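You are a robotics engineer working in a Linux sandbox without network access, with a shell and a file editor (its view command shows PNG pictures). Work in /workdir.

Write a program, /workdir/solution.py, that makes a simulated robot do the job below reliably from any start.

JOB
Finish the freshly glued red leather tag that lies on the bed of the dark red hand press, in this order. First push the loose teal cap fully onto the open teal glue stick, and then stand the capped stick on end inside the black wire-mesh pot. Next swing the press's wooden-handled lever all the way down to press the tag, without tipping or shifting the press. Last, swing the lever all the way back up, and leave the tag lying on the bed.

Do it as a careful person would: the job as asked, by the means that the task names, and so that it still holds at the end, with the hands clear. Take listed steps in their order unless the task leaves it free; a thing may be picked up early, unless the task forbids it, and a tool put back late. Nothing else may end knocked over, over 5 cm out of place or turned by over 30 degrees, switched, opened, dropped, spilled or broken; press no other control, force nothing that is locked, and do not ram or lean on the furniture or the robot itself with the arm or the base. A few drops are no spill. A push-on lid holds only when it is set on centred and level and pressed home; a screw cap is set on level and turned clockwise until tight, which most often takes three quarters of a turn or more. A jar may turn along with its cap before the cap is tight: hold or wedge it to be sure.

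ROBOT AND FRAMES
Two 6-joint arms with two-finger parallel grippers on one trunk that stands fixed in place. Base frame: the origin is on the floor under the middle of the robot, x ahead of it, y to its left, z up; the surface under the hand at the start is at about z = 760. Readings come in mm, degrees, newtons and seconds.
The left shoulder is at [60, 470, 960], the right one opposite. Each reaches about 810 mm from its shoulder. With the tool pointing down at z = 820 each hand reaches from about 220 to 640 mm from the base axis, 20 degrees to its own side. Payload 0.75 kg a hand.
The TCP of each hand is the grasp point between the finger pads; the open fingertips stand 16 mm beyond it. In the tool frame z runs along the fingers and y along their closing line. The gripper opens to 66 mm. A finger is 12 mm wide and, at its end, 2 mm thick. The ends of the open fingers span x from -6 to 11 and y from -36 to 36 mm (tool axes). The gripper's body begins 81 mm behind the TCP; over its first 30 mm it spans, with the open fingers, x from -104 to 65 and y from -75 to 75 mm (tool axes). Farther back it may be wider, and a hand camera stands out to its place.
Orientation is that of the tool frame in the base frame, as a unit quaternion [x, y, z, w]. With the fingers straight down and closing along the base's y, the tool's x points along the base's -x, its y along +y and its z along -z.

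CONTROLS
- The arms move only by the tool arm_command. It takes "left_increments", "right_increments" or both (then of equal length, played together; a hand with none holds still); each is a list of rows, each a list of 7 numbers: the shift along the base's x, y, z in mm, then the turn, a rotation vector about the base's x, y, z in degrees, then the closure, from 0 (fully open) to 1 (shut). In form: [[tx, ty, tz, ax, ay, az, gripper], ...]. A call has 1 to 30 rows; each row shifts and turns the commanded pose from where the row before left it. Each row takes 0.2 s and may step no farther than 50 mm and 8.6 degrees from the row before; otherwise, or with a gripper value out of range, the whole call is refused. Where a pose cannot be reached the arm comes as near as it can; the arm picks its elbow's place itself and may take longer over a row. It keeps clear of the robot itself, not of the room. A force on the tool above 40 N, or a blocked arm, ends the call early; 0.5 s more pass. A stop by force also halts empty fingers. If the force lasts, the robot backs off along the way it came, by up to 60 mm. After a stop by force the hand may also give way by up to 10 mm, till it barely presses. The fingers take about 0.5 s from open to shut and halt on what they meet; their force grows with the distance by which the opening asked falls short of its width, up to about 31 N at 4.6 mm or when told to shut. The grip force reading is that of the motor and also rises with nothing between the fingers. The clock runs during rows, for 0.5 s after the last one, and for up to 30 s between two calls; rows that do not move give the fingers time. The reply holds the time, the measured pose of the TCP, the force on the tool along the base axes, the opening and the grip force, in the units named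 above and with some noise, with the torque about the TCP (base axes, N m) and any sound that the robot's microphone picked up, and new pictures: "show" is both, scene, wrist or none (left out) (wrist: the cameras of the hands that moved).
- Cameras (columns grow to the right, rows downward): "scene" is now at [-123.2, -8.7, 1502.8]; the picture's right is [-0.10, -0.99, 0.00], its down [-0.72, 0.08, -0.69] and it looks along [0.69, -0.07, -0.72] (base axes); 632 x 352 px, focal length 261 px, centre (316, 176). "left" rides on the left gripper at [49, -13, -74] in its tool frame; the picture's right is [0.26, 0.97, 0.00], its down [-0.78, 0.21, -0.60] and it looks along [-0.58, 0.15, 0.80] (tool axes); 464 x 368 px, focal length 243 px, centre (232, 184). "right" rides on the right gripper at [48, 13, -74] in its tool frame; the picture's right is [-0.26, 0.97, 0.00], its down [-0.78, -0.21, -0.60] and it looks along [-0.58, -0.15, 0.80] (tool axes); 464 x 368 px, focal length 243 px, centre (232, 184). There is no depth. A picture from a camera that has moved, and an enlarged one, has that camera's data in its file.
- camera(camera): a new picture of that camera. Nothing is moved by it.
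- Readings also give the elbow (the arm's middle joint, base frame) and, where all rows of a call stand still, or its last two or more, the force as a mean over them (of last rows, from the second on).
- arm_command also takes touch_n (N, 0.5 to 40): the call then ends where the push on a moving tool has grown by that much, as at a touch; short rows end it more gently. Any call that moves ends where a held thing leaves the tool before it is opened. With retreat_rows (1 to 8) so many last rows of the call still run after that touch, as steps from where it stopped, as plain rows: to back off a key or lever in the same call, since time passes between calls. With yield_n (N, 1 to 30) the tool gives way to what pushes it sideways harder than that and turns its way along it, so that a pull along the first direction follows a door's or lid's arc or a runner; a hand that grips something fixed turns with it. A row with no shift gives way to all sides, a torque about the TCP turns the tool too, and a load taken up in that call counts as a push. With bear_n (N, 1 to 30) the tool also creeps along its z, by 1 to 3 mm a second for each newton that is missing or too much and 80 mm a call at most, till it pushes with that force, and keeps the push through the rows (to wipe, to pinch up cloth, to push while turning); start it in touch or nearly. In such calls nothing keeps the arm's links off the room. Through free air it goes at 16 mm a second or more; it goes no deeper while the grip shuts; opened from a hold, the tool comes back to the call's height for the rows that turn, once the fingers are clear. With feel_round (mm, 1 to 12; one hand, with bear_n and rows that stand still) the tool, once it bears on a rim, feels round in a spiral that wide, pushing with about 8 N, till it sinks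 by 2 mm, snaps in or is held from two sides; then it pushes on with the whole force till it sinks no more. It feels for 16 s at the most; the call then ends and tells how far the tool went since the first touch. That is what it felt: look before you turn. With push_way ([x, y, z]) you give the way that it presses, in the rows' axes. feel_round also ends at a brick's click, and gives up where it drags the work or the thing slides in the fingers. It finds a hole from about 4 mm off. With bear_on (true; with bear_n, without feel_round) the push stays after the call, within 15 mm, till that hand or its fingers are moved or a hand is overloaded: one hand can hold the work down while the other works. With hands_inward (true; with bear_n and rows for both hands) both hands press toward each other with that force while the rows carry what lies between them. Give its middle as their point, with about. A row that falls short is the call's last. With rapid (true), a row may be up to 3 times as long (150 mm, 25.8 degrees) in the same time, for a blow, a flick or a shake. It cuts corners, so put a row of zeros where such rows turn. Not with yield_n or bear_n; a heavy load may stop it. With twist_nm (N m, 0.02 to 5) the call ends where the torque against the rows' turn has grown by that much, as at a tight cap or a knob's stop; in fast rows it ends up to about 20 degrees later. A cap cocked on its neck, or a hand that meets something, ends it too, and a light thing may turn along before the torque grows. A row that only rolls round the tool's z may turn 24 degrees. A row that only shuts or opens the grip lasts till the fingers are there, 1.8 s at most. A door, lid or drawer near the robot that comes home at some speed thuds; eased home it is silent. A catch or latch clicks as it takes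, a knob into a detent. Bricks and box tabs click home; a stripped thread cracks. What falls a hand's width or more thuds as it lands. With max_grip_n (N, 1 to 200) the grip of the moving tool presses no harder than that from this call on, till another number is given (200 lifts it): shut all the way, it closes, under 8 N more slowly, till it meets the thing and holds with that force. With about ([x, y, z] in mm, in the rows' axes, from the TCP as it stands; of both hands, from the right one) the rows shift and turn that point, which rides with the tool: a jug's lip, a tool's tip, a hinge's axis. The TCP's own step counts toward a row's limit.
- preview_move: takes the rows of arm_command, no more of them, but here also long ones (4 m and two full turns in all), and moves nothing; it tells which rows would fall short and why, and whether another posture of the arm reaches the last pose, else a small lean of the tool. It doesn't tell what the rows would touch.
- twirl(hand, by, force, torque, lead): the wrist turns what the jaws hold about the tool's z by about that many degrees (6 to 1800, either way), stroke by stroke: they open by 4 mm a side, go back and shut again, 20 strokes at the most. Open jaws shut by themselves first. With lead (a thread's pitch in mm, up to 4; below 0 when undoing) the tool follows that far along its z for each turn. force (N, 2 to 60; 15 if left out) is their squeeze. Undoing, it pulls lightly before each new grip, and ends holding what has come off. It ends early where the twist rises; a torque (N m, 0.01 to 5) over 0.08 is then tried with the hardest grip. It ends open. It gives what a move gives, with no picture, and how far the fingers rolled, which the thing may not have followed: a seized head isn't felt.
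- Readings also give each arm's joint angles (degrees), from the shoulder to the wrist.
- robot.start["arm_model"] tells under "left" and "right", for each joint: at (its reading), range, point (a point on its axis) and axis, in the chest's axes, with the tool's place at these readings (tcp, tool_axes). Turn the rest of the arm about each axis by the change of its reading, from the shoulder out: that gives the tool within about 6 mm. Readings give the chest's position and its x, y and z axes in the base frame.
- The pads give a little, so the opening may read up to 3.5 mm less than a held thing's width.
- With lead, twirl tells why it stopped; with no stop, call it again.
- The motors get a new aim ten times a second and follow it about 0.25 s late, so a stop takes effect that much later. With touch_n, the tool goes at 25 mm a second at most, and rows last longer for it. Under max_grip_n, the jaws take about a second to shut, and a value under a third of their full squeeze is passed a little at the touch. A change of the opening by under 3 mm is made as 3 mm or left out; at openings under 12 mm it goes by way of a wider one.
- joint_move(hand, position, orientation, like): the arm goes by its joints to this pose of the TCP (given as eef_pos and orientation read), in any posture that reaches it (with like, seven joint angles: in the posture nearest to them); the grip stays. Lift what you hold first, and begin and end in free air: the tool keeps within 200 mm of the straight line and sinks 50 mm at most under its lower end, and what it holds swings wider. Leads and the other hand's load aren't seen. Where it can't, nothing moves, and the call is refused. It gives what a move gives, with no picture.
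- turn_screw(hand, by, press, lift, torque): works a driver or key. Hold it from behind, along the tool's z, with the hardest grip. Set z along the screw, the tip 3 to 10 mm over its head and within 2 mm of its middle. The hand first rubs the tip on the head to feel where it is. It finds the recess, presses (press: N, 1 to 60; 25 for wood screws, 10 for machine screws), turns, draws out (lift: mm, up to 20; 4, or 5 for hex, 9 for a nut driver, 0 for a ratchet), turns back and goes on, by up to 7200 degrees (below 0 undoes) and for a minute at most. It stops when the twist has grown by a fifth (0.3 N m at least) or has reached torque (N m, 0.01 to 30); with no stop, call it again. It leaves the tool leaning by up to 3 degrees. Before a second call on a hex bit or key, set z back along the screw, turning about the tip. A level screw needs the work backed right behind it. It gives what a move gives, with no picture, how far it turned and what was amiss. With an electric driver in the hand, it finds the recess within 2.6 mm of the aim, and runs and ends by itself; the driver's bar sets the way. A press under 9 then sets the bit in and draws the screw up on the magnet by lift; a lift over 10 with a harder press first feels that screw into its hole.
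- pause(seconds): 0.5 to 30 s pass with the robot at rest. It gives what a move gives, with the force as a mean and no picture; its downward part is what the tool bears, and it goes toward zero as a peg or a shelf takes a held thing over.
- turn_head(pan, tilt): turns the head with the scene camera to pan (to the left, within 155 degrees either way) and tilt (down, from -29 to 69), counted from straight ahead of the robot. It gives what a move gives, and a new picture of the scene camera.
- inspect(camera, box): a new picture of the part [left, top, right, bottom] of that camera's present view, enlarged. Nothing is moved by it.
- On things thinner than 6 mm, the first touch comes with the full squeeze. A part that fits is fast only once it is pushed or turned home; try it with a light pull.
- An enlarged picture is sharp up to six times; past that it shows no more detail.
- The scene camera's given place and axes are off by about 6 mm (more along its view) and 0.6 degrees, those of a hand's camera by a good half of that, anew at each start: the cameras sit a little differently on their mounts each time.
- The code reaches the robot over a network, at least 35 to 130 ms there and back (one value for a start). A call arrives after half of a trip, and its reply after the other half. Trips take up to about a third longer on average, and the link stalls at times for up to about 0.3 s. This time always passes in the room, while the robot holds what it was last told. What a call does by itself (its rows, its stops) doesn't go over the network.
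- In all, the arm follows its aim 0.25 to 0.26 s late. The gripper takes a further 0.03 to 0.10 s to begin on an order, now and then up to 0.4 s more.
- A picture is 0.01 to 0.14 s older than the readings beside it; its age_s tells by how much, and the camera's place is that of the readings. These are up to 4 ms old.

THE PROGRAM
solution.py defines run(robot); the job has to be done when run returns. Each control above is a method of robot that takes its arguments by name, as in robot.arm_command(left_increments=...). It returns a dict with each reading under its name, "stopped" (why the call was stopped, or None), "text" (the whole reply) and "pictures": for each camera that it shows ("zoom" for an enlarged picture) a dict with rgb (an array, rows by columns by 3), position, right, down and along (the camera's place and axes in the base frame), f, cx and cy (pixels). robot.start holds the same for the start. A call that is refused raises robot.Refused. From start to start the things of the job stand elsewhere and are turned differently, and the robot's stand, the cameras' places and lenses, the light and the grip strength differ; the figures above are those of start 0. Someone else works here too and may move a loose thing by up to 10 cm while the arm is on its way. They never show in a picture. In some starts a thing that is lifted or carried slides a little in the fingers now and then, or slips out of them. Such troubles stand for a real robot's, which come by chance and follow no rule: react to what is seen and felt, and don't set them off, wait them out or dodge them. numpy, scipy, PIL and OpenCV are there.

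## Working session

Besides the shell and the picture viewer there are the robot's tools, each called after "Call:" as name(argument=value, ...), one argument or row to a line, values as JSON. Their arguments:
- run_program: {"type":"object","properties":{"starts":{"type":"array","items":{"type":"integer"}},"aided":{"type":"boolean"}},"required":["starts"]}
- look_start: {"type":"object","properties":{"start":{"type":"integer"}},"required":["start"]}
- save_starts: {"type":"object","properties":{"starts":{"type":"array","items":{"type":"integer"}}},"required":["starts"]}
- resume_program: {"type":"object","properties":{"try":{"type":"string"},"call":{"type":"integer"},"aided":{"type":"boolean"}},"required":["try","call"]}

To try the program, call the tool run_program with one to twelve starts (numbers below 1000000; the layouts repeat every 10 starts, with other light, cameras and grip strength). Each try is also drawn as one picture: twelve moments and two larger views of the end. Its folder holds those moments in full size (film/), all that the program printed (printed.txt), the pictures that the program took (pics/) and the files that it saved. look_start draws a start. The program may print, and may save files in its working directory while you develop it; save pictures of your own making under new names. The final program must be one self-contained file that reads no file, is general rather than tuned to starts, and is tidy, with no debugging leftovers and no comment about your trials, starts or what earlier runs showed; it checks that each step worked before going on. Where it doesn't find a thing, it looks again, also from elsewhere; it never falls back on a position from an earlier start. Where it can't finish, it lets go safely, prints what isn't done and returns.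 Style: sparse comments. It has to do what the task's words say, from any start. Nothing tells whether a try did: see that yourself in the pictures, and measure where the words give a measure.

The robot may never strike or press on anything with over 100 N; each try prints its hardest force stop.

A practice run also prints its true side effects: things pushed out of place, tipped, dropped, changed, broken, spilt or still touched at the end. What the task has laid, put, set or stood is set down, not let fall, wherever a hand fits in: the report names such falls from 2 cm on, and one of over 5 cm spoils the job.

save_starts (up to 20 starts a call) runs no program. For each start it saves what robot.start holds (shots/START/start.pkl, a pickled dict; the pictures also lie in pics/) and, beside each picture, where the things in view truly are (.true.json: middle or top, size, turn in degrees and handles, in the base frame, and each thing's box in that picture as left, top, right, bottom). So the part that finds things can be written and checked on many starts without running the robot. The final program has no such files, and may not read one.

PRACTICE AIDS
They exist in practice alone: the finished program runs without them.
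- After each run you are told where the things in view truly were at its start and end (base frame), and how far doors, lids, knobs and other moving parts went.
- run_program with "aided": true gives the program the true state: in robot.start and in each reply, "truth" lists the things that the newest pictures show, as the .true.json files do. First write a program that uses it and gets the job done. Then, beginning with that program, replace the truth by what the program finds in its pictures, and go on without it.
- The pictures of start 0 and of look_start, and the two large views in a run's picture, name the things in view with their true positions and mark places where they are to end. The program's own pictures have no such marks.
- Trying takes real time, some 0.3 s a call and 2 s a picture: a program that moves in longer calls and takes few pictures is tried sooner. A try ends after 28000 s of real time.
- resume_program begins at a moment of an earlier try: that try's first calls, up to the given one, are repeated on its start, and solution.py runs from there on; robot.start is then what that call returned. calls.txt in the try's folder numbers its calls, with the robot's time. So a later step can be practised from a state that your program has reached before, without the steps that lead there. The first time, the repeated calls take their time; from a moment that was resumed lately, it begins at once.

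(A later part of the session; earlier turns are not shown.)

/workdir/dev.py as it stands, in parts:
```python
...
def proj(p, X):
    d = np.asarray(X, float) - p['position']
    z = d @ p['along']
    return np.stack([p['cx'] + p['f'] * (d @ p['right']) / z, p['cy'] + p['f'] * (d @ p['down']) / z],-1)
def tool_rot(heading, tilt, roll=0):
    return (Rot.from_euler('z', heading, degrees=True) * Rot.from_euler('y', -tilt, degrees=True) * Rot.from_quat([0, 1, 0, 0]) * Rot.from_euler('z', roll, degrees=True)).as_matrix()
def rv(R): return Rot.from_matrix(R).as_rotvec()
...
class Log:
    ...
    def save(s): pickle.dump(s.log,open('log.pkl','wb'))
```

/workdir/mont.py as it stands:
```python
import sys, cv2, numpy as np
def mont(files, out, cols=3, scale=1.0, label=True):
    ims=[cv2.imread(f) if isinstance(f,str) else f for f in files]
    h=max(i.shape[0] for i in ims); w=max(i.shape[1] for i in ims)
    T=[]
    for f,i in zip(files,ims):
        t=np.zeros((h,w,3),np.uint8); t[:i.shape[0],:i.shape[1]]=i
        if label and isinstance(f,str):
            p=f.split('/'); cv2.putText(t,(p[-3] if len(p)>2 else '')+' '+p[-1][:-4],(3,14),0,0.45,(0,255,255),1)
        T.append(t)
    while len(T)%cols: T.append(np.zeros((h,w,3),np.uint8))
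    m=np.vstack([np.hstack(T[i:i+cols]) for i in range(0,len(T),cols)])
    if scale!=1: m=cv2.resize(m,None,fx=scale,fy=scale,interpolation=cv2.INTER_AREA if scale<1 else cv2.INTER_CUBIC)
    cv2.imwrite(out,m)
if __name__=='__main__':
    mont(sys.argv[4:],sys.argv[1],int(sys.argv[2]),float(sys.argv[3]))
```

View /workdir/v/a.png

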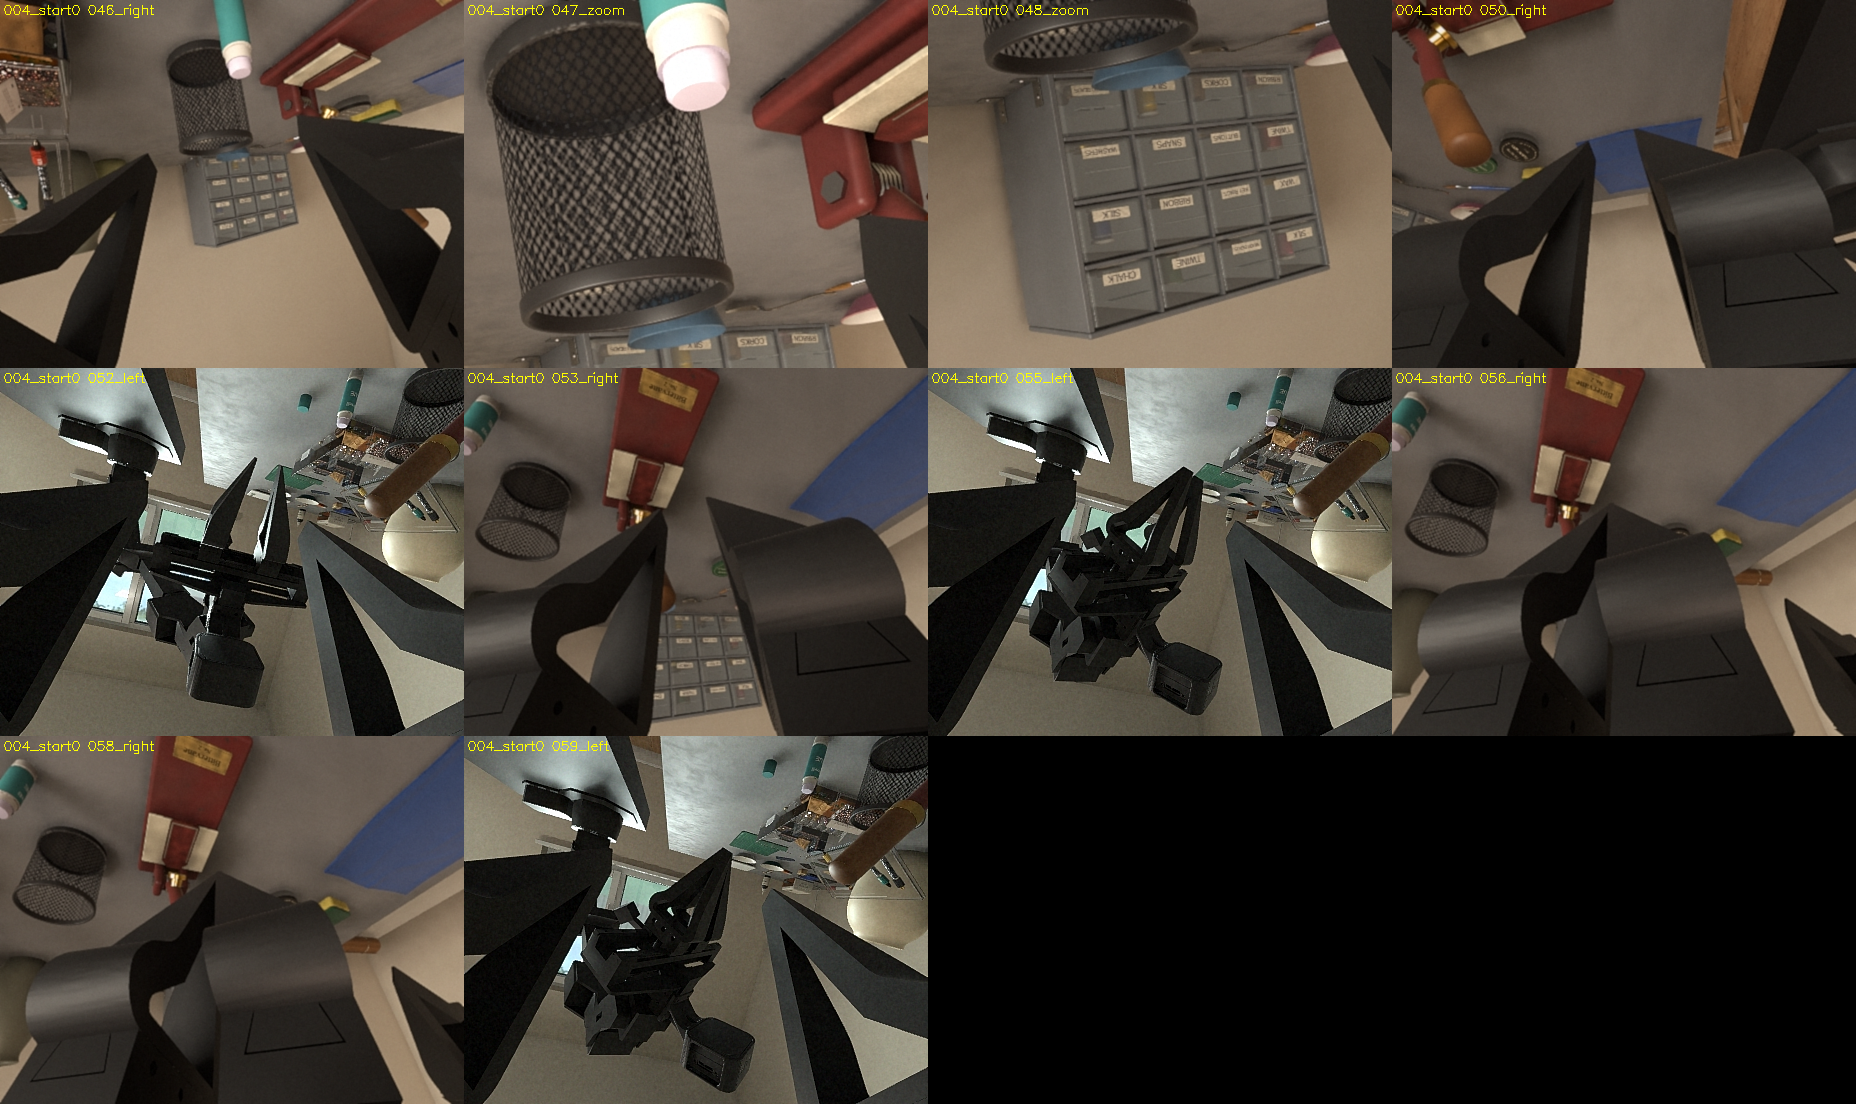

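```bash
cd /workdir; python3 -c "
import cv2,numpy as np
a=cv2.imread('runs/003_start0/pics/014_zoom.png')[30:270,170:330]
b=cv2.imread('runs/003_start0/pics/010_zoom.png')[30:290,120:260]
c=cv2.imread('runs/003_start0/pics/008_zoom.png')[30:240,100:270]
d=cv2.imread('runs/004_start0/pics/047_zoom.png')[0:130,160:290]
from mont import mont
mont([cv2.resize(cv2.flip(i,-1),None,fx=s,fy=s,interpolation=cv2.INTER_CUBIC) for i,s in ((a,3),(b,3),(c,3),(d,4))],'v/a.png',4)
"
```

```text
(no output)
```

View /workdir/v/a.png

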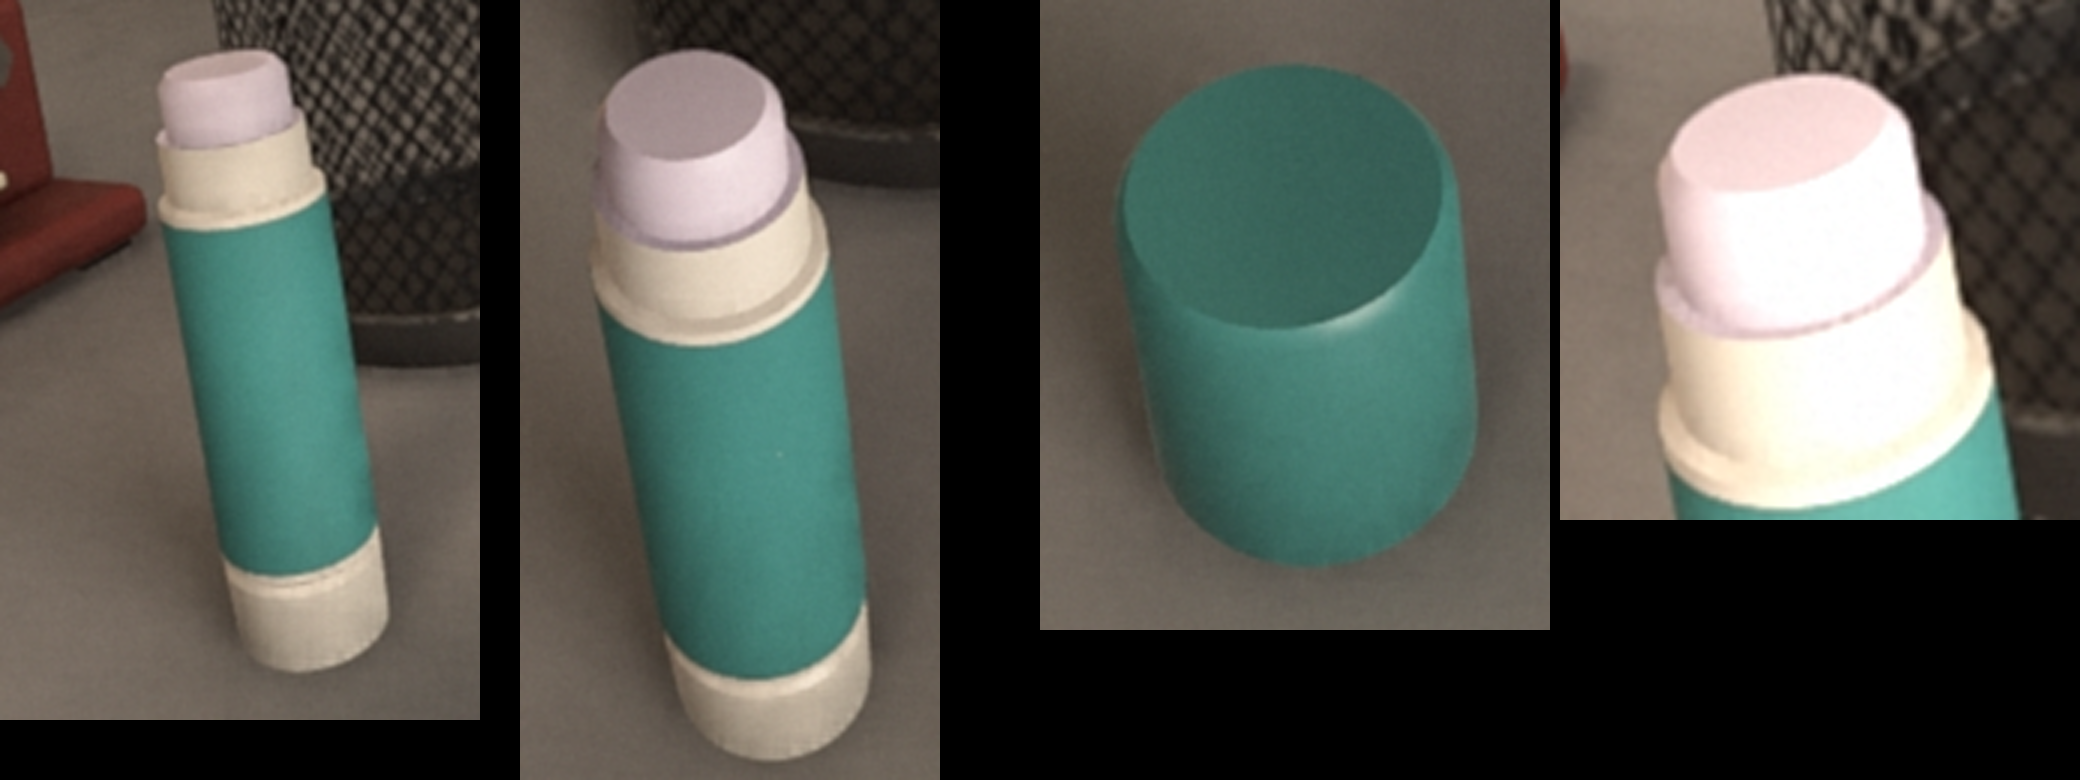

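```bash
cd /workdir; cat > vis0.py <<'EOF'
from dev import *
import cv2, json
from scipy.optimize import least_squares
def load(f):
    p={k:(np.array(v) if isinstance(v,list) else v) for k,v in json.load(open(f[:-4]+'.json')).items()}
    p['rgb']=cv2.imread(f)[:,:,::-1].copy(); return p
def unit(v): return v/np.linalg.norm(v,axis=-1,keepdims=True)
def ray(p,u): 
    u=np.asarray(u,float); return unit(p['along']+((u[...,0:1]-p['cx'])*p['right']+(u[...,1:2]-p['cy'])*p['down'])/p['f'])
def chan(pic,k):
    if k not in pic:
        f=pic['rgb'].astype(np.float32); R,G,B=f[...,0],f[...,1],f[...,2]
        pic[k]={'teal':lambda:(G+B)/2-R,'light':lambda:R.copy()}[k]()
    return pic[k]
# piece: (kind, r, h0, h1, n, channel, hmid)
def outline(pic,pieces,p,a):
    v=pic['position']-p; hc=v@a; v=v-a*hc; d=np.linalg.norm(v); e1=v/d; e2=np.cross(a,e1)
    X=[];T=[];C=[]
    for kind,r,h0,h1,n,ch,hm in pieces:
        phi=np.arccos(min(r/d,1))
        if kind=='side':
            h=np.tile(np.linspace(h0,h1,n//2),2); th=np.repeat([phi,-phi],n//2)
        else:
            h=np.full(n,h0,float); th=np.linspace(-1,1,n)*(phi if kind=='near' else np.pi-phi)*h1+(0 if kind=='near' else np.pi)
        c,s=np.cos(th)[:,None],np.sin(th)[:,None]
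        X.append(p+h[:,None]*a+r*(c*e1+s*e2)); T.append(np.tile(a,(n,1)) if kind=='side' else c*e2-s*e1); C.append(np.tile(p+hm*a,(n,1)))
    X,T,C=map(np.vstack,(X,T,C))
    u=proj(pic,X); t=unit(proj(pic,X+0.05*T)-u); nrm=np.c_[t[:,1],-t[:,0]]
    nrm*=np.sign(np.sum(nrm*(u-proj(pic,C)),1))[:,None]
    return u,nrm
def edges(pic,pieces,u,nrm,L):
    chs=np.concatenate([[pc[5]]*pc[4] for pc in pieces])
    s=np.arange(-L-2,L+2.01,0.5); t=np.c_[-nrm[:,1],nrm[:,0]]
    off=np.zeros(len(u)); st=np.zeros(len(u))
    for ch in set(chs):
        k=chs==ch; img=chan(pic,ch)
        prof=0
        for w in (-2,-1,0,1,2):
            m=(u[k,None]+s[None,:,None]*nrm[k,None]+w*t[k,None]-0.5).astype(np.float32)
            prof=prof+cv2.remap(img,m[...,0],m[...,1],cv2.INTER_LINEAR,borderMode=cv2.BORDER_REPLICATE)/5
        g=cv2.GaussianBlur(prof[:,:-4]-prof[:,4:],(7,1),1.2); sc=s[2:-2]
        i=np.clip(np.argmax(g,1),1,len(sc)-2); j=np.arange(len(i))
        A,B,C=g[j,i-1],g[j,i],g[j,i+1]
        off[k]=sc[i]+0.5*np.clip(0.5*(A-C)/np.minimum(A-2*B+C,-1e-6),-1,1); st[k]=B
    H,W=pic['rgb'].shape[:2]
    st[(u[:,0]<3)|(u[:,1]<3)|(u[:,0]>W-3)|(u[:,1]>H-3)]=0
    return off,st
def stick_pieces(D):
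    r,h0,h1,rk,rg,hg,rt,ht=D
    return [('side',r,h0+1.5,h1-1.5,40,'teal',34),('near',r,h0,.85,14,'teal',34),('near',r,h1,.85,14,'teal',34),
      ('near',rk,0.3,.8,8,'light',34),('side',rg,hg-3,hg,6,'light',60),('far',rt,ht,.6,10,'light',60)]
def cap_pieces(D):
    r,h,rt=D
    return [('side',r,1.5,h-2.5,24,'teal',10),('near',r,0,.9,18,'teal',10),('far',rt,h,.7,18,'teal',10)]
def upd(p,a,x):
    e=unit(np.cross(a,[0.3,0.9,0.1])); return p+x[:3],unit(a+x[3]*e/50+x[4]*np.cross(a,e)/50)
def fit(pic,pieces,p,a,Ls=(12,6,3,2),wa=0.0):
    a0=a
    for L in Ls:
        u,n=outline(pic,pieces,p,a); off,st=edges(pic,pieces,u,n,L); e=u+off[:,None]*n; w=(st>8)*1.0
        def res(x):
            q,b=upd(p,a,x); return np.r_[w*np.sum((outline(pic,pieces,q,b)[0]-e)*n,1),wa*(b-a0)]
        o=least_squares(res,np.zeros(5),loss='cauchy',f_scale=max(L/6,0.4),diff_step=None,max_nfev=15); p,a=upd(p,a,o.x)
    return p,a,e,n,w,o.fun[:len(w)]
def tealmask(pic):
    f=cv2.GaussianBlur(pic['rgb'],(0,0),1).astype(np.float32); R,G,B=f[...,0],f[...,1],f[...,2]
    return ((G-R>0.25*G)&(G-R>12)&(B-R>0.45*(G-R))&(B-R<1.25*(G-R))).astype(np.uint8)
def init(pic,X):
    n,lab,stt,cen=cv2.connectedComponentsWithStats(tealmask(pic)); u=proj(pic,X)
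    ok=[i for i in range(1,n) if stt[i,4]>60]
    i=min(ok,key=lambda i:np.linalg.norm(cen[i]-u))
    return pic['position']+ray(pic,cen[i]+.5)*np.linalg.norm(X-pic['position'])
def draw(pic,us,s=2):
    im=cv2.resize(pic['rgb'][:,:,::-1],None,fx=s,fy=s,interpolation=cv2.INTER_CUBIC)
    for u,c in us:
        for q in u: cv2.circle(im,(int(q[0]*s),int(q[1]*s)),1,c,-1)
    return im
EOF
cat > solution.py <<'EOF'
import sys; sys.path.insert(0,'/workdir')
from vis0 import *
def run(robot):
    robot=Log(robot)
    try: main(robot)
    finally: robot.save()
def main(robot):
    st = robot.start
    T = {t['name']: t for t in st['truth']}
    cmd = {h: [np.array(st[h + '_eef_pos']), Rot.from_quat(st[h + '_orientation']).as_matrix()] for h in ('left', 'right')}
    def move(h, p, R, g=0, **kw):
        p = np.array(p, float)
        dp = p - cmd[h][0]; dr = np.degrees(rv(R@cmd[h][1].T))
        n = int(max(np.linalg.norm(dp) / 30, np.linalg.norm(dr) / 6)) + 1
        r = robot.arm_command(**{h + '_increments': [list(dp / n) + list(dr / n) + [g]] * n+[[0]*6+[g]]*2}, **kw)
        cmd[h] = [p, R]
        return r
    def zoom(pic,X,mm):
        u=proj(pic,X); w=pic['f']*mm/np.linalg.norm(X-pic['position'])/2; w=max(w,31)
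        b=[int(max(0,u[0]-w*1.26)),int(max(0,u[1]-w)),int(min(464,u[0]+w*1.26)),int(min(368,u[1]+w))]
        return robot.inspect(camera='right',box=b)
    move('left', [260, 330, 1100], tool_rot(-20, 0))
    cap = np.array(T['glue cap']['centre']); stick = np.array(T['glue stick']['centre'])
    hd=lambda X: np.degrees(np.arctan2(X[1]+470,X[0]-60))
    move('right',[cap[0],cap[1],930],tool_rot(hd(cap),30))
    for tilt,back,dz in [(30,10,70),(30,0,40),(15,0,40),(30,20,25)]:
        h=hd(cap); d=np.array([np.cos(np.radians(h)),np.sin(np.radians(h)),0])
        r=move('right',cap-back*d+[0,0,dz],tool_rot(h,tilt),show='wrist')
        zoom(r['pictures']['right'],init(r['pictures']['right'],cap),40)
    move('right',[cap[0],cap[1],900],tool_rot(hd(cap),30))
    for tilt,back,dz in [(30,20,90),(30,0,70),(15,0,70),(0,0,70),(45,30,50),(30,30,30),(45,30,20)]:
        h=hd(stick); d=np.array([np.cos(np.radians(h)),np.sin(np.radians(h)),0])
        r=move('right',stick-back*d+[0,0,dz],tool_rot(h,tilt),show='wrist')
        zoom(r['pictures']['right'],init(r['pictures']['right'],stick),90)
EOF
cat > truth.py <<'EOF'
LAY={0:((467,100),(430,-150),(470,-64),(571,-29)),1:((467,100),(430,-150),(336,-11),(524,-69)),2:((467,100),(430,-150),(478,-99),(566,-23)),3:((467,100),(430,-150),(465,-86),(589,-89)),
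4:((467,50),(430,-200),(372,-107),(509,-94)),5:((517,150),(480,-100),(356,16),(534,11)),6:((467,150),(430,-100),(354,52),(507,0)),7:((467,200),(430,-50),(309,-57),(649,154)),8:((467,100),(430,-150),(353,-113),(454,-46)),9:((467,100),(430,-150),(417,-35),(582,-33))}
import numpy as np
def truth(s): return {k:np.array([*v,760.]) for k,v in zip(('press','cap','stick','pot'),LAY[s%10])}
EOF
```

```text
(no output)
```

Call:
run_program(
  starts=[0,1,4],
  aided=true,
)

```text
start 0: the program ran to its end; ended at 26 s after 25 calls; force stops 0; side effects: none; picture: runs/005_start0/film.png
truly, at the start (base frame, mm): glue stick middle [470.0, -64.0, 797.0], turned 147.0 degrees; tool pot middle [571.0, -29.0, 809.0], turned 40.0 degrees; press lever middle [491.0, 100.0, 902.0], turned to -48.0 degrees (shut -48.0, open 1.0); glue cap middle [430.0, -150.0, 770.0], turned -90.0 degrees; red leather blank middle [498.0, 100.0, 791.0], turned -90.0 degrees; embossing press middle [467.0, 100.0, 792.0], turned -90.0 degrees; torn envelope middle [547.0, -190.0, 782.0], turned -90.0 degrees
truly, at the end (base frame, mm): glue stick middle [470.0, -64.0, 797.0], turned 147.0 degrees; tool pot middle [571.0, -29.0, 809.0], turned 40.0 degrees; press lever middle [491.0, 100.0, 902.0], turned to -48.0 degrees (shut -48.0, open 1.0); glue cap middle [430.0, -150.0, 770.0], turned -90.0 degrees; red leather blank middle [498.0, 100.0, 791.0], turned -90.0 degrees; embossing press middle [467.0, 100.0, 792.0], turned -90.0 degrees; seed bead bag middle [634.0, -188.0, 788.0], turned -90.0 degrees; bead organiser middle [601.0, -300.0, 787.0], turned -90.0 degrees; red eyelet setter middle [724.0, -192.0, 842.0], turned -90.0 degrees; bronze flower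 snap box middle [633.0, -355.0, 773.0], turned -90.0 degrees; teal eyelet setter middle [743.0, -227.0, 858.0], turned 99.0 degrees; red setter grip middle [760.0, -191.0, 868.0], slid to -0.0 (shut 0.0, open 40.0); black star snap box middle [663.0, -355.0, 790.0], turned -90.0 degrees; pewter flower snap box middle [604.0, -412.0, 773.0], turned -90.0 degrees; yellow eyelet setter middle [715.0, -338.0, 840.0], turned -90.0 degrees; organiser lid middle [751.0, -301.0, 854.0], turned to 144.1 degrees (shut 0.0, open 144.0)
truly, parts that move: press lever turns from -48 (shut) to 1 (open) degrees: -48 at the start, -48 to -48 on the way, -48 at the end; teal setter grip slides from 0 (shut) to 40 (open) mm: -0 at the start, -0 to -0 on the way, -0 at the end; organiser lid turns from 0 (shut) to 144 (open) degrees: 144.1 at the start, 144.1 to 144.1 on the way, 144.1 at the end; red setter grip slides from 0 (shut) to 40 (open) mm: -0 at the start, -0 to -0 on the way, -0 at the end

start 1: the program ran to its end; ended at 26 s after 25 calls; force stops 0; side effects: none; picture: runs/005_start1/film.png
truly, at the start (base frame, mm): glue stick middle [336.0, -11.0, 797.0], turned -54.0 degrees; tool pot middle [524.0, -69.0, 809.0], turned -160.0 degrees; press lever middle [491.0, 100.0, 902.0], turned to -48.0 degrees (shut -48.0, open 1.0); red leather blank middle [498.0, 100.0, 791.0], turned -90.0 degrees; embossing press middle [467.0, 100.0, 792.0], turned -90.0 degrees; glue cap middle [430.0, -150.0, 770.0], turned -90.0 degrees
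truly, at the end (base frame, mm): glue stick middle [336.0, -11.0, 797.0], turned -54.0 degrees; tool pot middle [524.0, -69.0, 809.0], turned -160.0 degrees; press lever middle [491.0, 100.0, 902.0], turned to -48.0 degrees (shut -48.0, open 1.0); glue cap middle [430.0, -150.0, 770.0], turned -90.0 degrees; embossing press middle [467.0, 100.0, 792.0], turned -90.0 degrees; red leather blank middle [498.0, 100.0, 791.0], turned -90.0 degrees; torn envelope middle [547.0, -190.0, 782.0], turned -90.0 degrees; leaf charm packet middle [625.0, -189.0, 768.0], turned -90.0 degrees; seed bead bag middle [634.0, -188.0, 788.0], turned -90.0 degrees; microfibre cloth middle [387.0, 483.0, 763.0], its own corners [[265.0, 609.0, 763.0], [260.0, 370.0, 764.0], [502.0, 363.0, 763.0], [506.0, 601.0, 763.0]], 100% lying open; bead organiser middle [601.0, -300.0, 787.0], turned -90.0 degrees; gold star snap box middle [557.0, -355.0, 773.0], turned -91.0 degrees; beaded wire middle [624.0, -301.0, 765.0], turned -91.0 degrees; red eyelet setter middle [724.0, -192.0, 842.0], turned -90.0 degrees; teal setter grip middle [705.0, -235.0, 833.0], slid to -0.0 (shut 0.0, open 40.0)
truly, parts that move: press lever turns from -48 (shut) to 1 (open) degrees: -48 at the start, -48 to -48 on the way, -48 at the end; teal setter grip slides from 0 (shut) to 40 (open) mm: -0 at the start, -0 to -0 on the way, -0 at the end

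start 4: the program ran to its end; ended at 25 s after 25 calls; force stops 0; side effects: none; picture: runs/005_start4/film.png
truly, at the start (base frame, mm): glue stick middle [372.0, -107.0, 797.0], turned -122.0 degrees; tool pot middle [509.0, -94.0, 809.0], turned 0.0 degrees; press lever middle [491.0, 50.0, 902.0], turned to -48.0 degrees (shut -48.0, open 1.0); glue cap middle [430.0, -200.0, 770.0], turned -90.0 degrees; red leather blank middle [498.0, 50.0, 791.0], turned -90.0 degrees; embossing press middle [467.0, 50.0, 792.0], turned -90.0 degrees; torn envelope middle [547.0, -240.0, 782.0], turned -90.0 degrees; purple gem jar middle [542.0, -297.0, 782.0], turned -90.0 degrees; topaz gem jar middle [562.0, -297.0, 782.0], turned -90.0 degrees
truly, at the end (base frame, mm): glue stick middle [372.0, -107.0, 797.0], turned -122.0 degrees; tool pot middle [509.0, -94.0, 809.0], turned 0.0 degrees; press lever middle [491.0, 50.0, 902.0], turned to -48.0 degrees (shut -48.0, open 1.0); glue cap middle [430.0, -200.0, 770.0], turned -90.0 degrees; embossing press middle [467.0, 50.0, 792.0], turned -90.0 degrees; red leather blank middle [498.0, 50.0, 791.0], turned -90.0 degrees; torn envelope middle [547.0, -240.0, 782.0], turned -90.0 degrees; leaf charm packet middle [625.0, -239.0, 768.0], turned -90.0 degrees; seed bead bag middle [634.0, -238.0, 788.0], turned -90.0 degrees; bead organiser middle [601.0, -350.0, 787.0], turned -90.0 degrees; gold star snap box middle [557.0, -405.0, 773.0], turned -91.0 degrees; microfibre cloth middle [387.0, 433.0, 763.0], its own corners [[265.0, 559.0, 763.0], [260.0, 320.0, 764.0], [502.0, 313.0, 763.0], [506.0, 551.0, 763.0]], 100% lying open; teal setter grip middle [705.0, -285.0, 833.0], slid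 to -0.0 (shut 0.0, open 40.0); red eyelet setter middle [724.0, -242.0, 842.0], turned -90.0 degrees; bronze flower snap box middle [633.0, -405.0, 773.0], turned -90.0 degrees; pewter flower snap box middle [604.0, -462.0, 773.0], turned -90.0 degrees
truly, parts that move: press lever turns from -48 (shut) to 1 (open) degrees: -48 at the start, -48 to -48 on the way, -48 at the end; teal setter grip slides from 0 (shut) to 40 (open) mm: -0 at the start, -0 to -0 on the way, -0 at the end
```

```bash
cd /workdir; cat > dims.py <<'EOF'
from vis0 import *
from truth import truth
from mont import mont
import glob
D=np.array([10,11,56,9.5,7.3,72,6.3,74.]); C=np.array([10,21,9.3])
S=[];Cs=[];ims=[]
for s in (0,1,4):
    fs=sorted(glob.glob(f'runs/005_start{s}/pics/*zoom.png')); T=truth(s)
    for i,f in enumerate(fs):
        pic=load(f); Z=np.array([0,0,1.])
        if i<4:
            p=init(pic,T['cap']+[0,0,10])-10*Z; Cs.append([pic,p,Z,T['cap'],s])
        else:
            p=init(pic,T['stick']+[0,0,34])-34*Z; S.append([pic,p,Z,T['stick'],s])
def joint(S,pf,D,free,wa):
  for it in range(3):
    obs=[]
    for o in S:
        p,a,e,n,w,r=fit(o[0],pf(D),o[1],o[2],(25,12,6,3,2) if it==0 else (3,2),wa=wa if it==0 else 0); o[1],o[2]=p,a; obs.append((e,n,w))
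    def res(x):
        d=D.copy(); d[free]+=x[:len(free)]; out=[]
        for k,(o,(e,n,w)) in enumerate(zip(S,obs)):
            q,b=upd(o[1],o[2],x[len(free)+5*k:][:5]); out.append(w*np.sum((outline(o[0],pf(d),q,b)[0]-e)*n,1))
        return np.concatenate(out)
    r=least_squares(res,np.zeros(len(free)+5*len(S)),loss='soft_l1',f_scale=.4,max_nfev=6); D[free]+=r.x[:len(free)]
    for k,o in enumerate(S): o[1],o[2]=upd(o[1],o[2],r.x[len(free)+5*k:][:5])
    print(D,np.median(abs(r.fun)))
  for o,(e,n,w) in zip(S,obs):
    pic=o[0]; print(o[4],'off',o[1]-o[3],'axis deg',np.degrees(o[2][:2]),'dist',np.linalg.norm(o[1]-pic['position']).round(), 'med',np.median(abs(np.sum((outline(pic,pf(D),o[1],o[2])[0]-e)*n,1))).round(2))
    ims.append(draw(pic,[(outline(pic,pf(D),o[1],o[2])[0],(0,0,255))],1))
joint(S,stick_pieces,D,[1,2,3,4,6,7],0)
joint(Cs,cap_pieces,C,[1,2],30)
mont(ims[0:21:3]+ims[21::3],'v/a.png',4)
EOF
time python3 dims.py
```

```text
[10.   11.13 54.47  9.82  7.52 72.    6.59 71.23] 0.146562275347559
[10.   11.88 55.22  9.82  7.54 72.    6.34 72.  ] 0.12884098641320663
[10.   13.32 57.08  9.49  7.53 72.    6.53 73.58] 0.11678333294968035
0 off [ 4.95 -6.03 -9.13] axis deg [-2.38 -1.18] dist 207.0 med 0.61
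0 off [  1.62  -7.52 -10.07] axis deg [2.23 2.02] dist 179.0 med 0.12
0 off [  2.7  -12.14  -7.84] axis deg [1.68 2.83] dist 188.0 med 0.15
0 off [  7.17 -14.02  -9.28] axis deg [-8.39  0.29] dist 198.0 med 0.73
0 off [ -0.87   3.36 -13.13] axis deg [3.19 0.6 ] dist 164.0 med 0.11
0 off [  3.19  -5.5  -12.67] axis deg [2.37 1.92] dist 168.0 med 0.15
0 off [ -1.14   6.37 -12.23] axis deg [3.24 0.04] dist 154.0 med 0.09
1 off [  0.01 -10.8   -2.92] axis deg [1.59 0.58] dist 196.0 med 0.1
1 off [  7.73  -5.07 -15.28] axis deg [-3.46 -3.73] dist 185.0 med 0.96
1 off [  7.03  -2.47 -26.86] axis deg [-2.   -2.69] dist 207.0 med 0.94
1 off [  2.87  -3.79 -24.63] axis deg [-4.26 -3.69] dist 212.0 med 1.21
1 off [ 2.94 -8.71 -4.05] axis deg [1.25 0.48] dist 155.0 med 0.11
1 off [  2.72 -10.44  -3.44] axis deg [1.48 0.64] dist 158.0 med 0.09
1 off [ 4.   -9.62 -4.34] axis deg [1.12 0.73] dist 145.0 med 0.07
4 off [  4.45  -8.83 -13.94] axis deg [-5.32 -3.17] dist 209.0 med 1.17
4 off [ -1.5  -13.15 -14.67] axis deg [1.93 1.71] dist 180.0 med 1.06
4 off [ 1.21 -9.81 -3.05] axis deg [-7.56 -5.19] dist 183.0 med 1.1
4 off [ -0.07 -10.33  -1.58] axis deg [-4.85 -1.49] dist 190.0 med 0.69
4 off [-2.62 -7.51 -4.6 ] axis deg [1.56 1.94] dist 158.0 med 0.12
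4 off [ -1.19 -10.96  -3.61] axis deg [1.89 1.66] dist 158.0 med 0.15
4 off [ 0.28 -9.7  -5.13] axis deg [1.33 2.08] dist 147.0 med 0.11
[10.   20.43  9.42] 0.11036097497711966
[10.   20.43  9.41] 0.10537407810215937
[10.   20.43  9.41] 0.10608498529911169
0 off [ 0.02 -5.44 -9.18] axis deg [2.82 1.7 ] dist 163.0 med 0.12
0 off [ 1.39 -3.16 -9.55] axis deg [2.48 1.46] dist 135.0 med 0.12
0 off [ 2.27 -7.61 -7.34] axis deg [1.77 2.26] dist 140.0 med 0.1
0 off [  2.33  -2.14 -11.92] axis deg [2.35 1.09] dist 134.0 med 0.16
1 off [ -1.56 -10.07  -1.28] axis deg [1.09 0.01] dist 153.0 med 0.13
1 off [ 0.02 -9.84 -2.07] axis deg [0.9 0. ] dist 125.0 med 0.11
1 off [-2.07 -7.94  0.38] axis deg [ 1.7  -0.19] dist 129.0 med 0.09
1 off [  0.84 -10.18  -3.09] axis deg [0.94 0.15] dist 123.0 med 0.1
4 off [ -3.64 -10.16  -2.17] axis deg [2.14 1.46] dist 153.0 med 0.15
4 off [-1.9  -9.07 -2.63] axis deg [2.01 1.49] dist 125.0 med 0.1
4 off [-2.66 -8.7   0.7 ] axis deg [2.28 1.11] dist 129.0 med 0.12
4 off [-2.22 -6.98 -3.96] axis deg [1.99 1.14] dist 124.0 med 0.13
real	0m24.944s
user	0m27.627s
sys	0m0.222s
```

View /workdir/v/a.png

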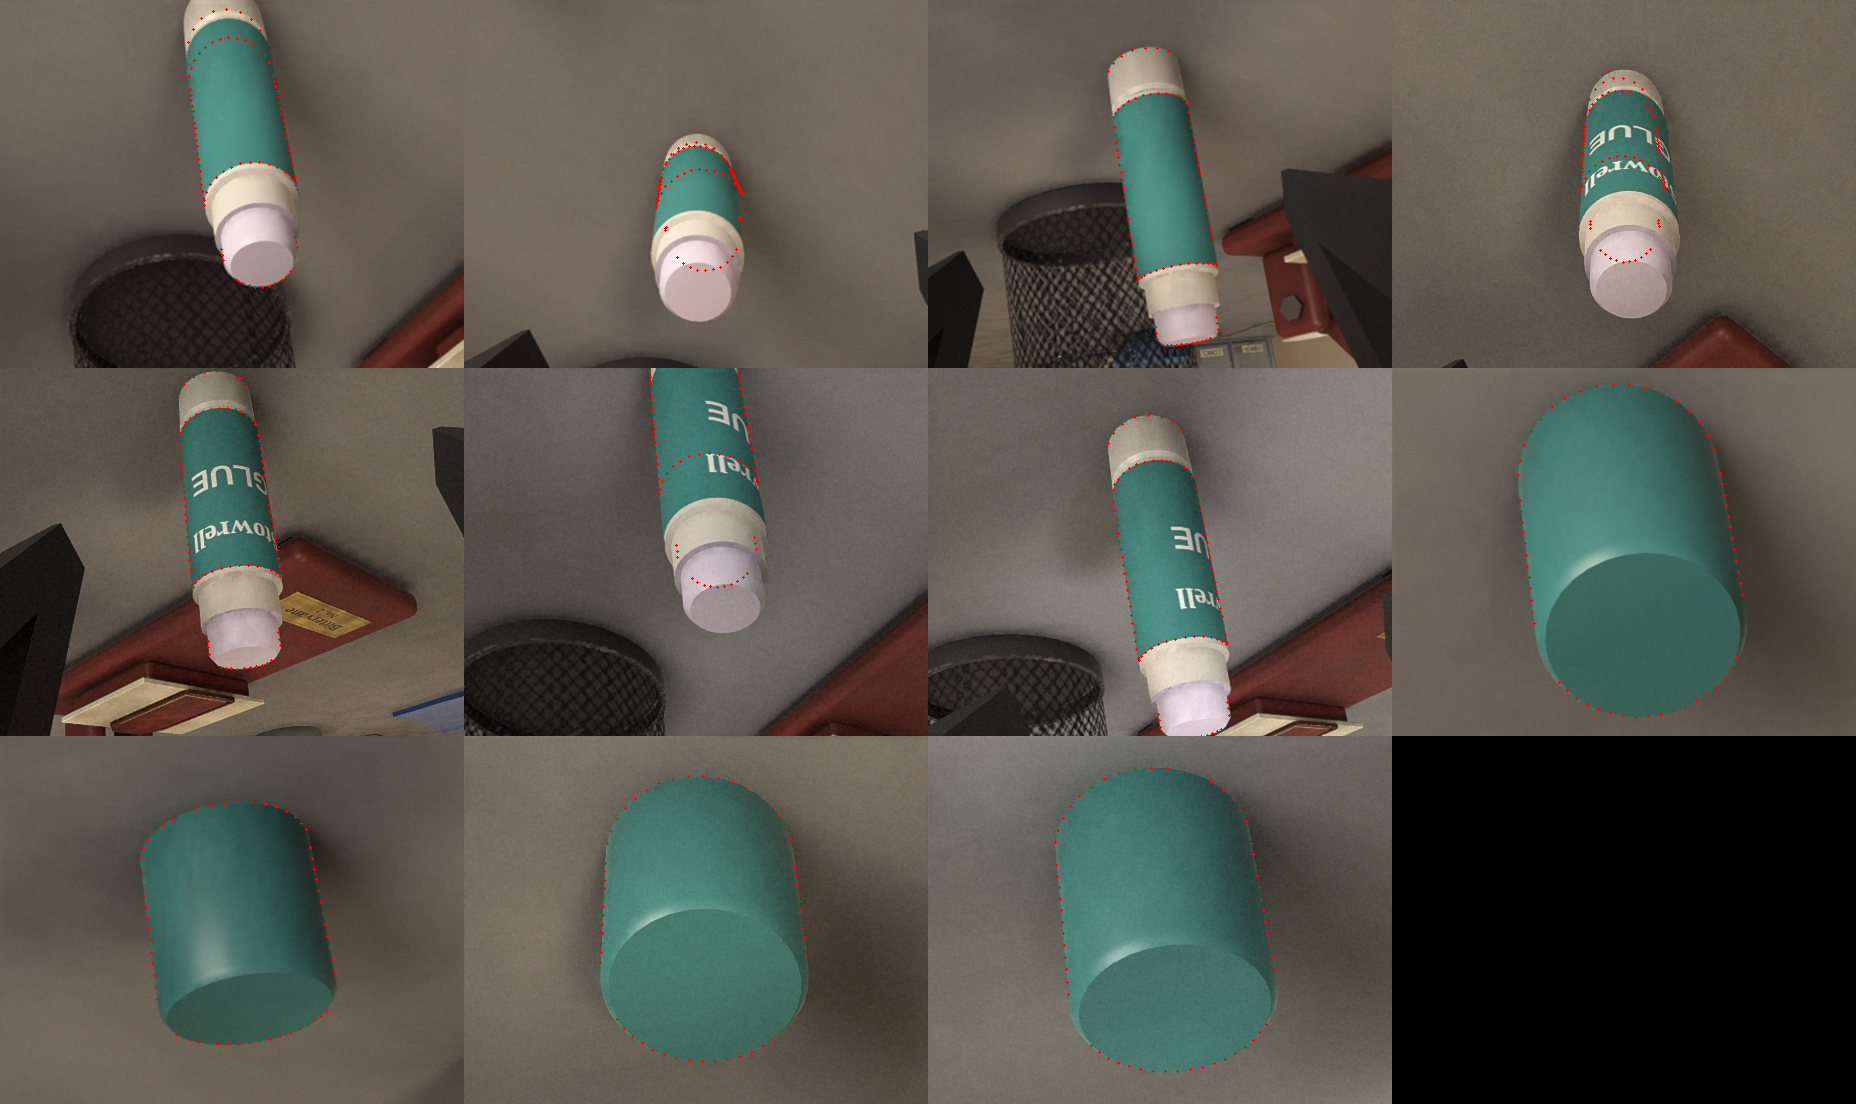

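```bash
cd /workdir
python3 -c "
from vis0 import *
from mont import mont
ims=[]
for h in ('right','left'):
    A=[]
    for s in range(20):
        d=pickle.load(open(f'shots/{s}/start.pkl','rb')); p=d['pictures'][h]; R=Rot.from_quat(d[h+'_orientation']).as_matrix()
        if s<4: print(h,R.T@(p['position']-d[h+'_eef_pos']),R.T@p['along'])
        g=cv2.cvtColor(p['rgb'],cv2.COLOR_RGB2GRAY); A.append(g)
    A=np.array(A,float); m=(A<0.55*np.median(A[:,60:150,180:280],axis=(1,2))[:,None,None]).mean(0)
    ims.append(cv2.cvtColor((255*m).astype(np.uint8),cv2.COLOR_GRAY2BGR))
ims+=[cv2.imread('shots/%d/pics/000_%s.png'%(s,h)) for s,h in ((3,'right'),(5,'left'))]
mont(ims,'v/a.png',2,1.5)
"
```

```text
right [ 49.14  12.43 -72.76] [-0.58 -0.15  0.8 ]
right [ 47.99  12.67 -73.24] [-0.58 -0.15  0.8 ]
right [ 48.61  12.36 -73.14] [-0.58 -0.15  0.8 ]
right [ 49.24  12.72 -72.91] [-0.58 -0.15  0.8 ]
left [ 48.02 -12.85 -74.56] [-0.58  0.15  0.8 ]
left [ 48.97 -12.45 -74.14] [-0.58  0.15  0.8 ]
left [ 47.85 -12.5  -74.42] [-0.58  0.15  0.8 ]
left [ 47.04 -12.81 -73.88] [-0.58  0.15  0.8 ]
```

View /workdir/v/a.png

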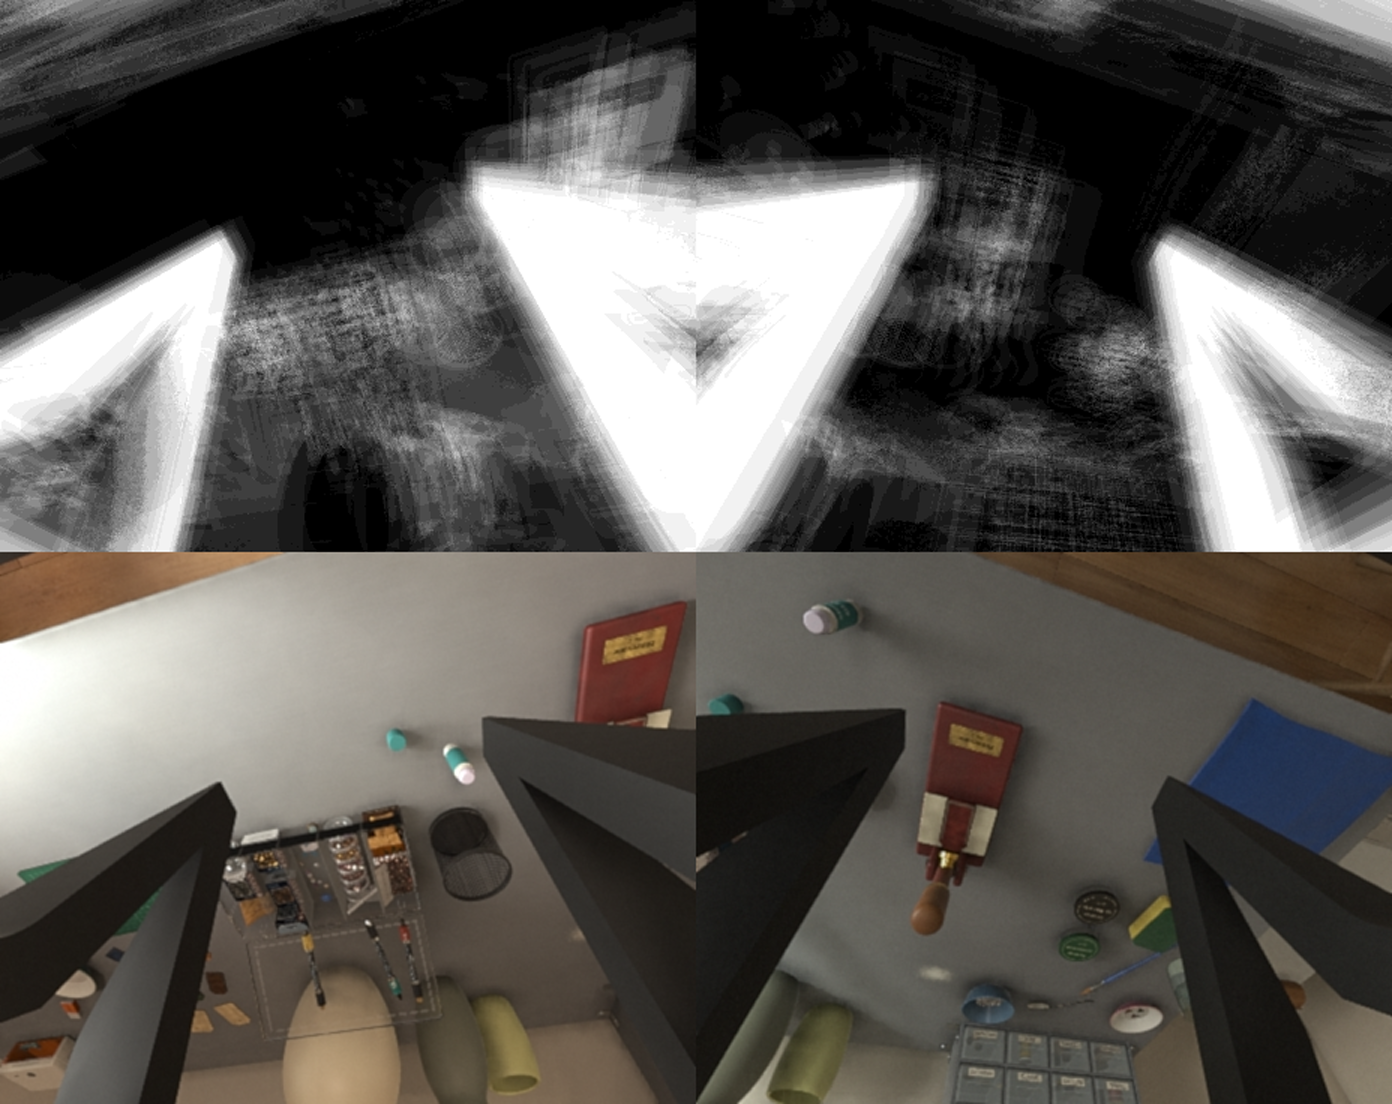

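```bash
cd /workdir; cat > fing.py <<'EOF'
from vis0 import *
from mont import mont
def toolcam(d,h):
    p=dict(d['pictures'][h]); R=Rot.from_quat(d[h+'_orientation']).as_matrix()
    for k in ('right','down','along'): p[k]=R.T@p[k]
    p['given']=R.T@(p['position']-d[h+'_eef_pos']); p['m']=np.array([1,1 if h=='right' else -1,1]); p['position']=np.array([48.3,12.6,-73.7])*p['m']
    p['g']=np.log(cv2.GaussianBlur(p['rgb'].astype(np.float32).sum(2),(0,0),.7)+40)
    return p
P=[toolcam(pickle.load(open(f'shots/{s}/start.pkl','rb')),h) for h in ('right','left') for s in range(20)]
p=P[0]
px=[[(70,201),(149,154),(156,170),(133,280)],[(390,122),(299,116),(300,140),(365,265)]]
ys=[[-41,-34.5,-33,-33],[40,33,33,33]]
V=np.array([[p['position']+ray(p,u)*(y-p['position'][1])/ray(p,u)[1] for u,y in zip(a,b)] for a,b in zip(px,ys)])
print(V)
def pts(p,V,d):
    U=[];N=[]
    for v in V:
        u=proj(p,v*p['m']-d); c=u.mean(0)
        for i,n in enumerate((14,5,14)):
            t=np.linspace(.15,.85,n) if i==1 else np.linspace(.05,.95,n); e=unit(u[i+1]-u[i]); nn=np.array([e[1],-e[0]]); nn*=np.sign(nn@(u[i]-c))
            U.append(u[i]+t[:,None]*(u[i+1]-u[i])); N.append(np.tile(nn,(n,1)))
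    return np.vstack(U),np.vstack(N)
def samp(img,u): 
    u=(u-.5).astype(np.float32); return cv2.remap(img,u[...,0],u[...,1],cv2.INTER_LINEAR,borderMode=cv2.BORDER_REPLICATE)
def edg(p,u,n,L):
    s=np.arange(-L-1,L+1.01,.25); pr=samp(p['g'],u[:,None]+s[None,:,None]*n[:,None]); g=pr[:,8:]-pr[:,:-8]; i=g.argmax(1); return u+s[4:-4][i][:,None]*n, g.max(1)>.12
D=[]
G=np.array(np.meshgrid(*[np.arange(-7,7.1,1)]*3)).reshape(3,-1).T
for p in P:
    sc=[]
    for d in G[::2]:
        u,n=pts(p,V,d); sc.append(np.clip(samp(p['g'],(u+2*n)[None])-samp(p['g'],(u-2*n)[None]),-.2,.4).mean())
    D.append(G[::2][np.argmax(sc)])
D=np.array(D)
for L in (4,3,2):
    O=[]
    for p,d in zip(P,D):
        u,n=pts(p,V,d); O.append((*edg(p,u,n,L),n))
    def res(x):
        W=V.copy(); W[:,:,[0,2]]+=x[:16].reshape(2,4,2); DD=D+x[16:].reshape(-1,3)
        return np.concatenate([w*np.sum((pts(p,W,d)[0]-e)*n,1) for p,d,(e,w,n) in zip(P,DD,O)]+[DD.mean(0)*5,x[:16]*.5])
    r=least_squares(res,np.zeros(16+D.size),loss='soft_l1',f_scale=.4,max_nfev=5); V[:,:,[0,2]]+=r.x[:16].reshape(2,4,2); D=D+r.x[16:].reshape(-1,3)
    print(np.median(abs(r.fun)),np.percentile(abs(r.fun),90))
print(V.round(2).tolist()); print(D.std(0),abs(D).max(0)); print(np.corrcoef(D.T,np.array([p['given']-p['position'] for p in P]).T)[:3,3:])
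print(D[[0,1,4,20]])
mont([draw(P[i],[(pts(P[i],V,D[i])[0],(0,0,255))],1) for i in (1,7,12,25,30,38)],'v/a.png',3)
EOF
time python3 fing.py
```

```text
[[[ 17.94 -41.   -23.39]
  [  7.8  -34.5   16.54]
  [  1.83 -33.    12.43]
  [ -8.16 -33.   -32.5 ]]

 [[ 19.88  40.   -24.05]
  [ -3.27  33.    42.27]
  [-19.04  33.    46.86]
  [-16.78  33.   -33.42]]]
0.34809462442104655 1.4580610639717775
0.31573701019786493 1.1279418765113705
0.3112579494098897 1.0354013722453834
[[[17.86, -41.0, -18.54], [8.85, -34.5, 15.17], [0.75, -33.0, 12.32], [-8.75, -33.0, -32.49]], [[18.66, 40.0, -22.01], [1.11, 33.0, 33.77], [-11.22, 33.0, 34.25], [-16.44, 33.0, -33.8]]]
[2.68 3.46 3.65] [7.39 6.64 9.67]
[[ 0.12 -0.1  -0.11]
 [-0.23 -0.33 -0.77]
 [-0.29  0.06  0.01]]
[[ 1.11  1.08 -2.87]
 [-3.34 -2.96  3.81]
 [-2.27 -2.85  4.88]
 [-0.43  4.93  2.1 ]]
real	0m27.469s
user	0m28.896s
sys	0m0.209s
```

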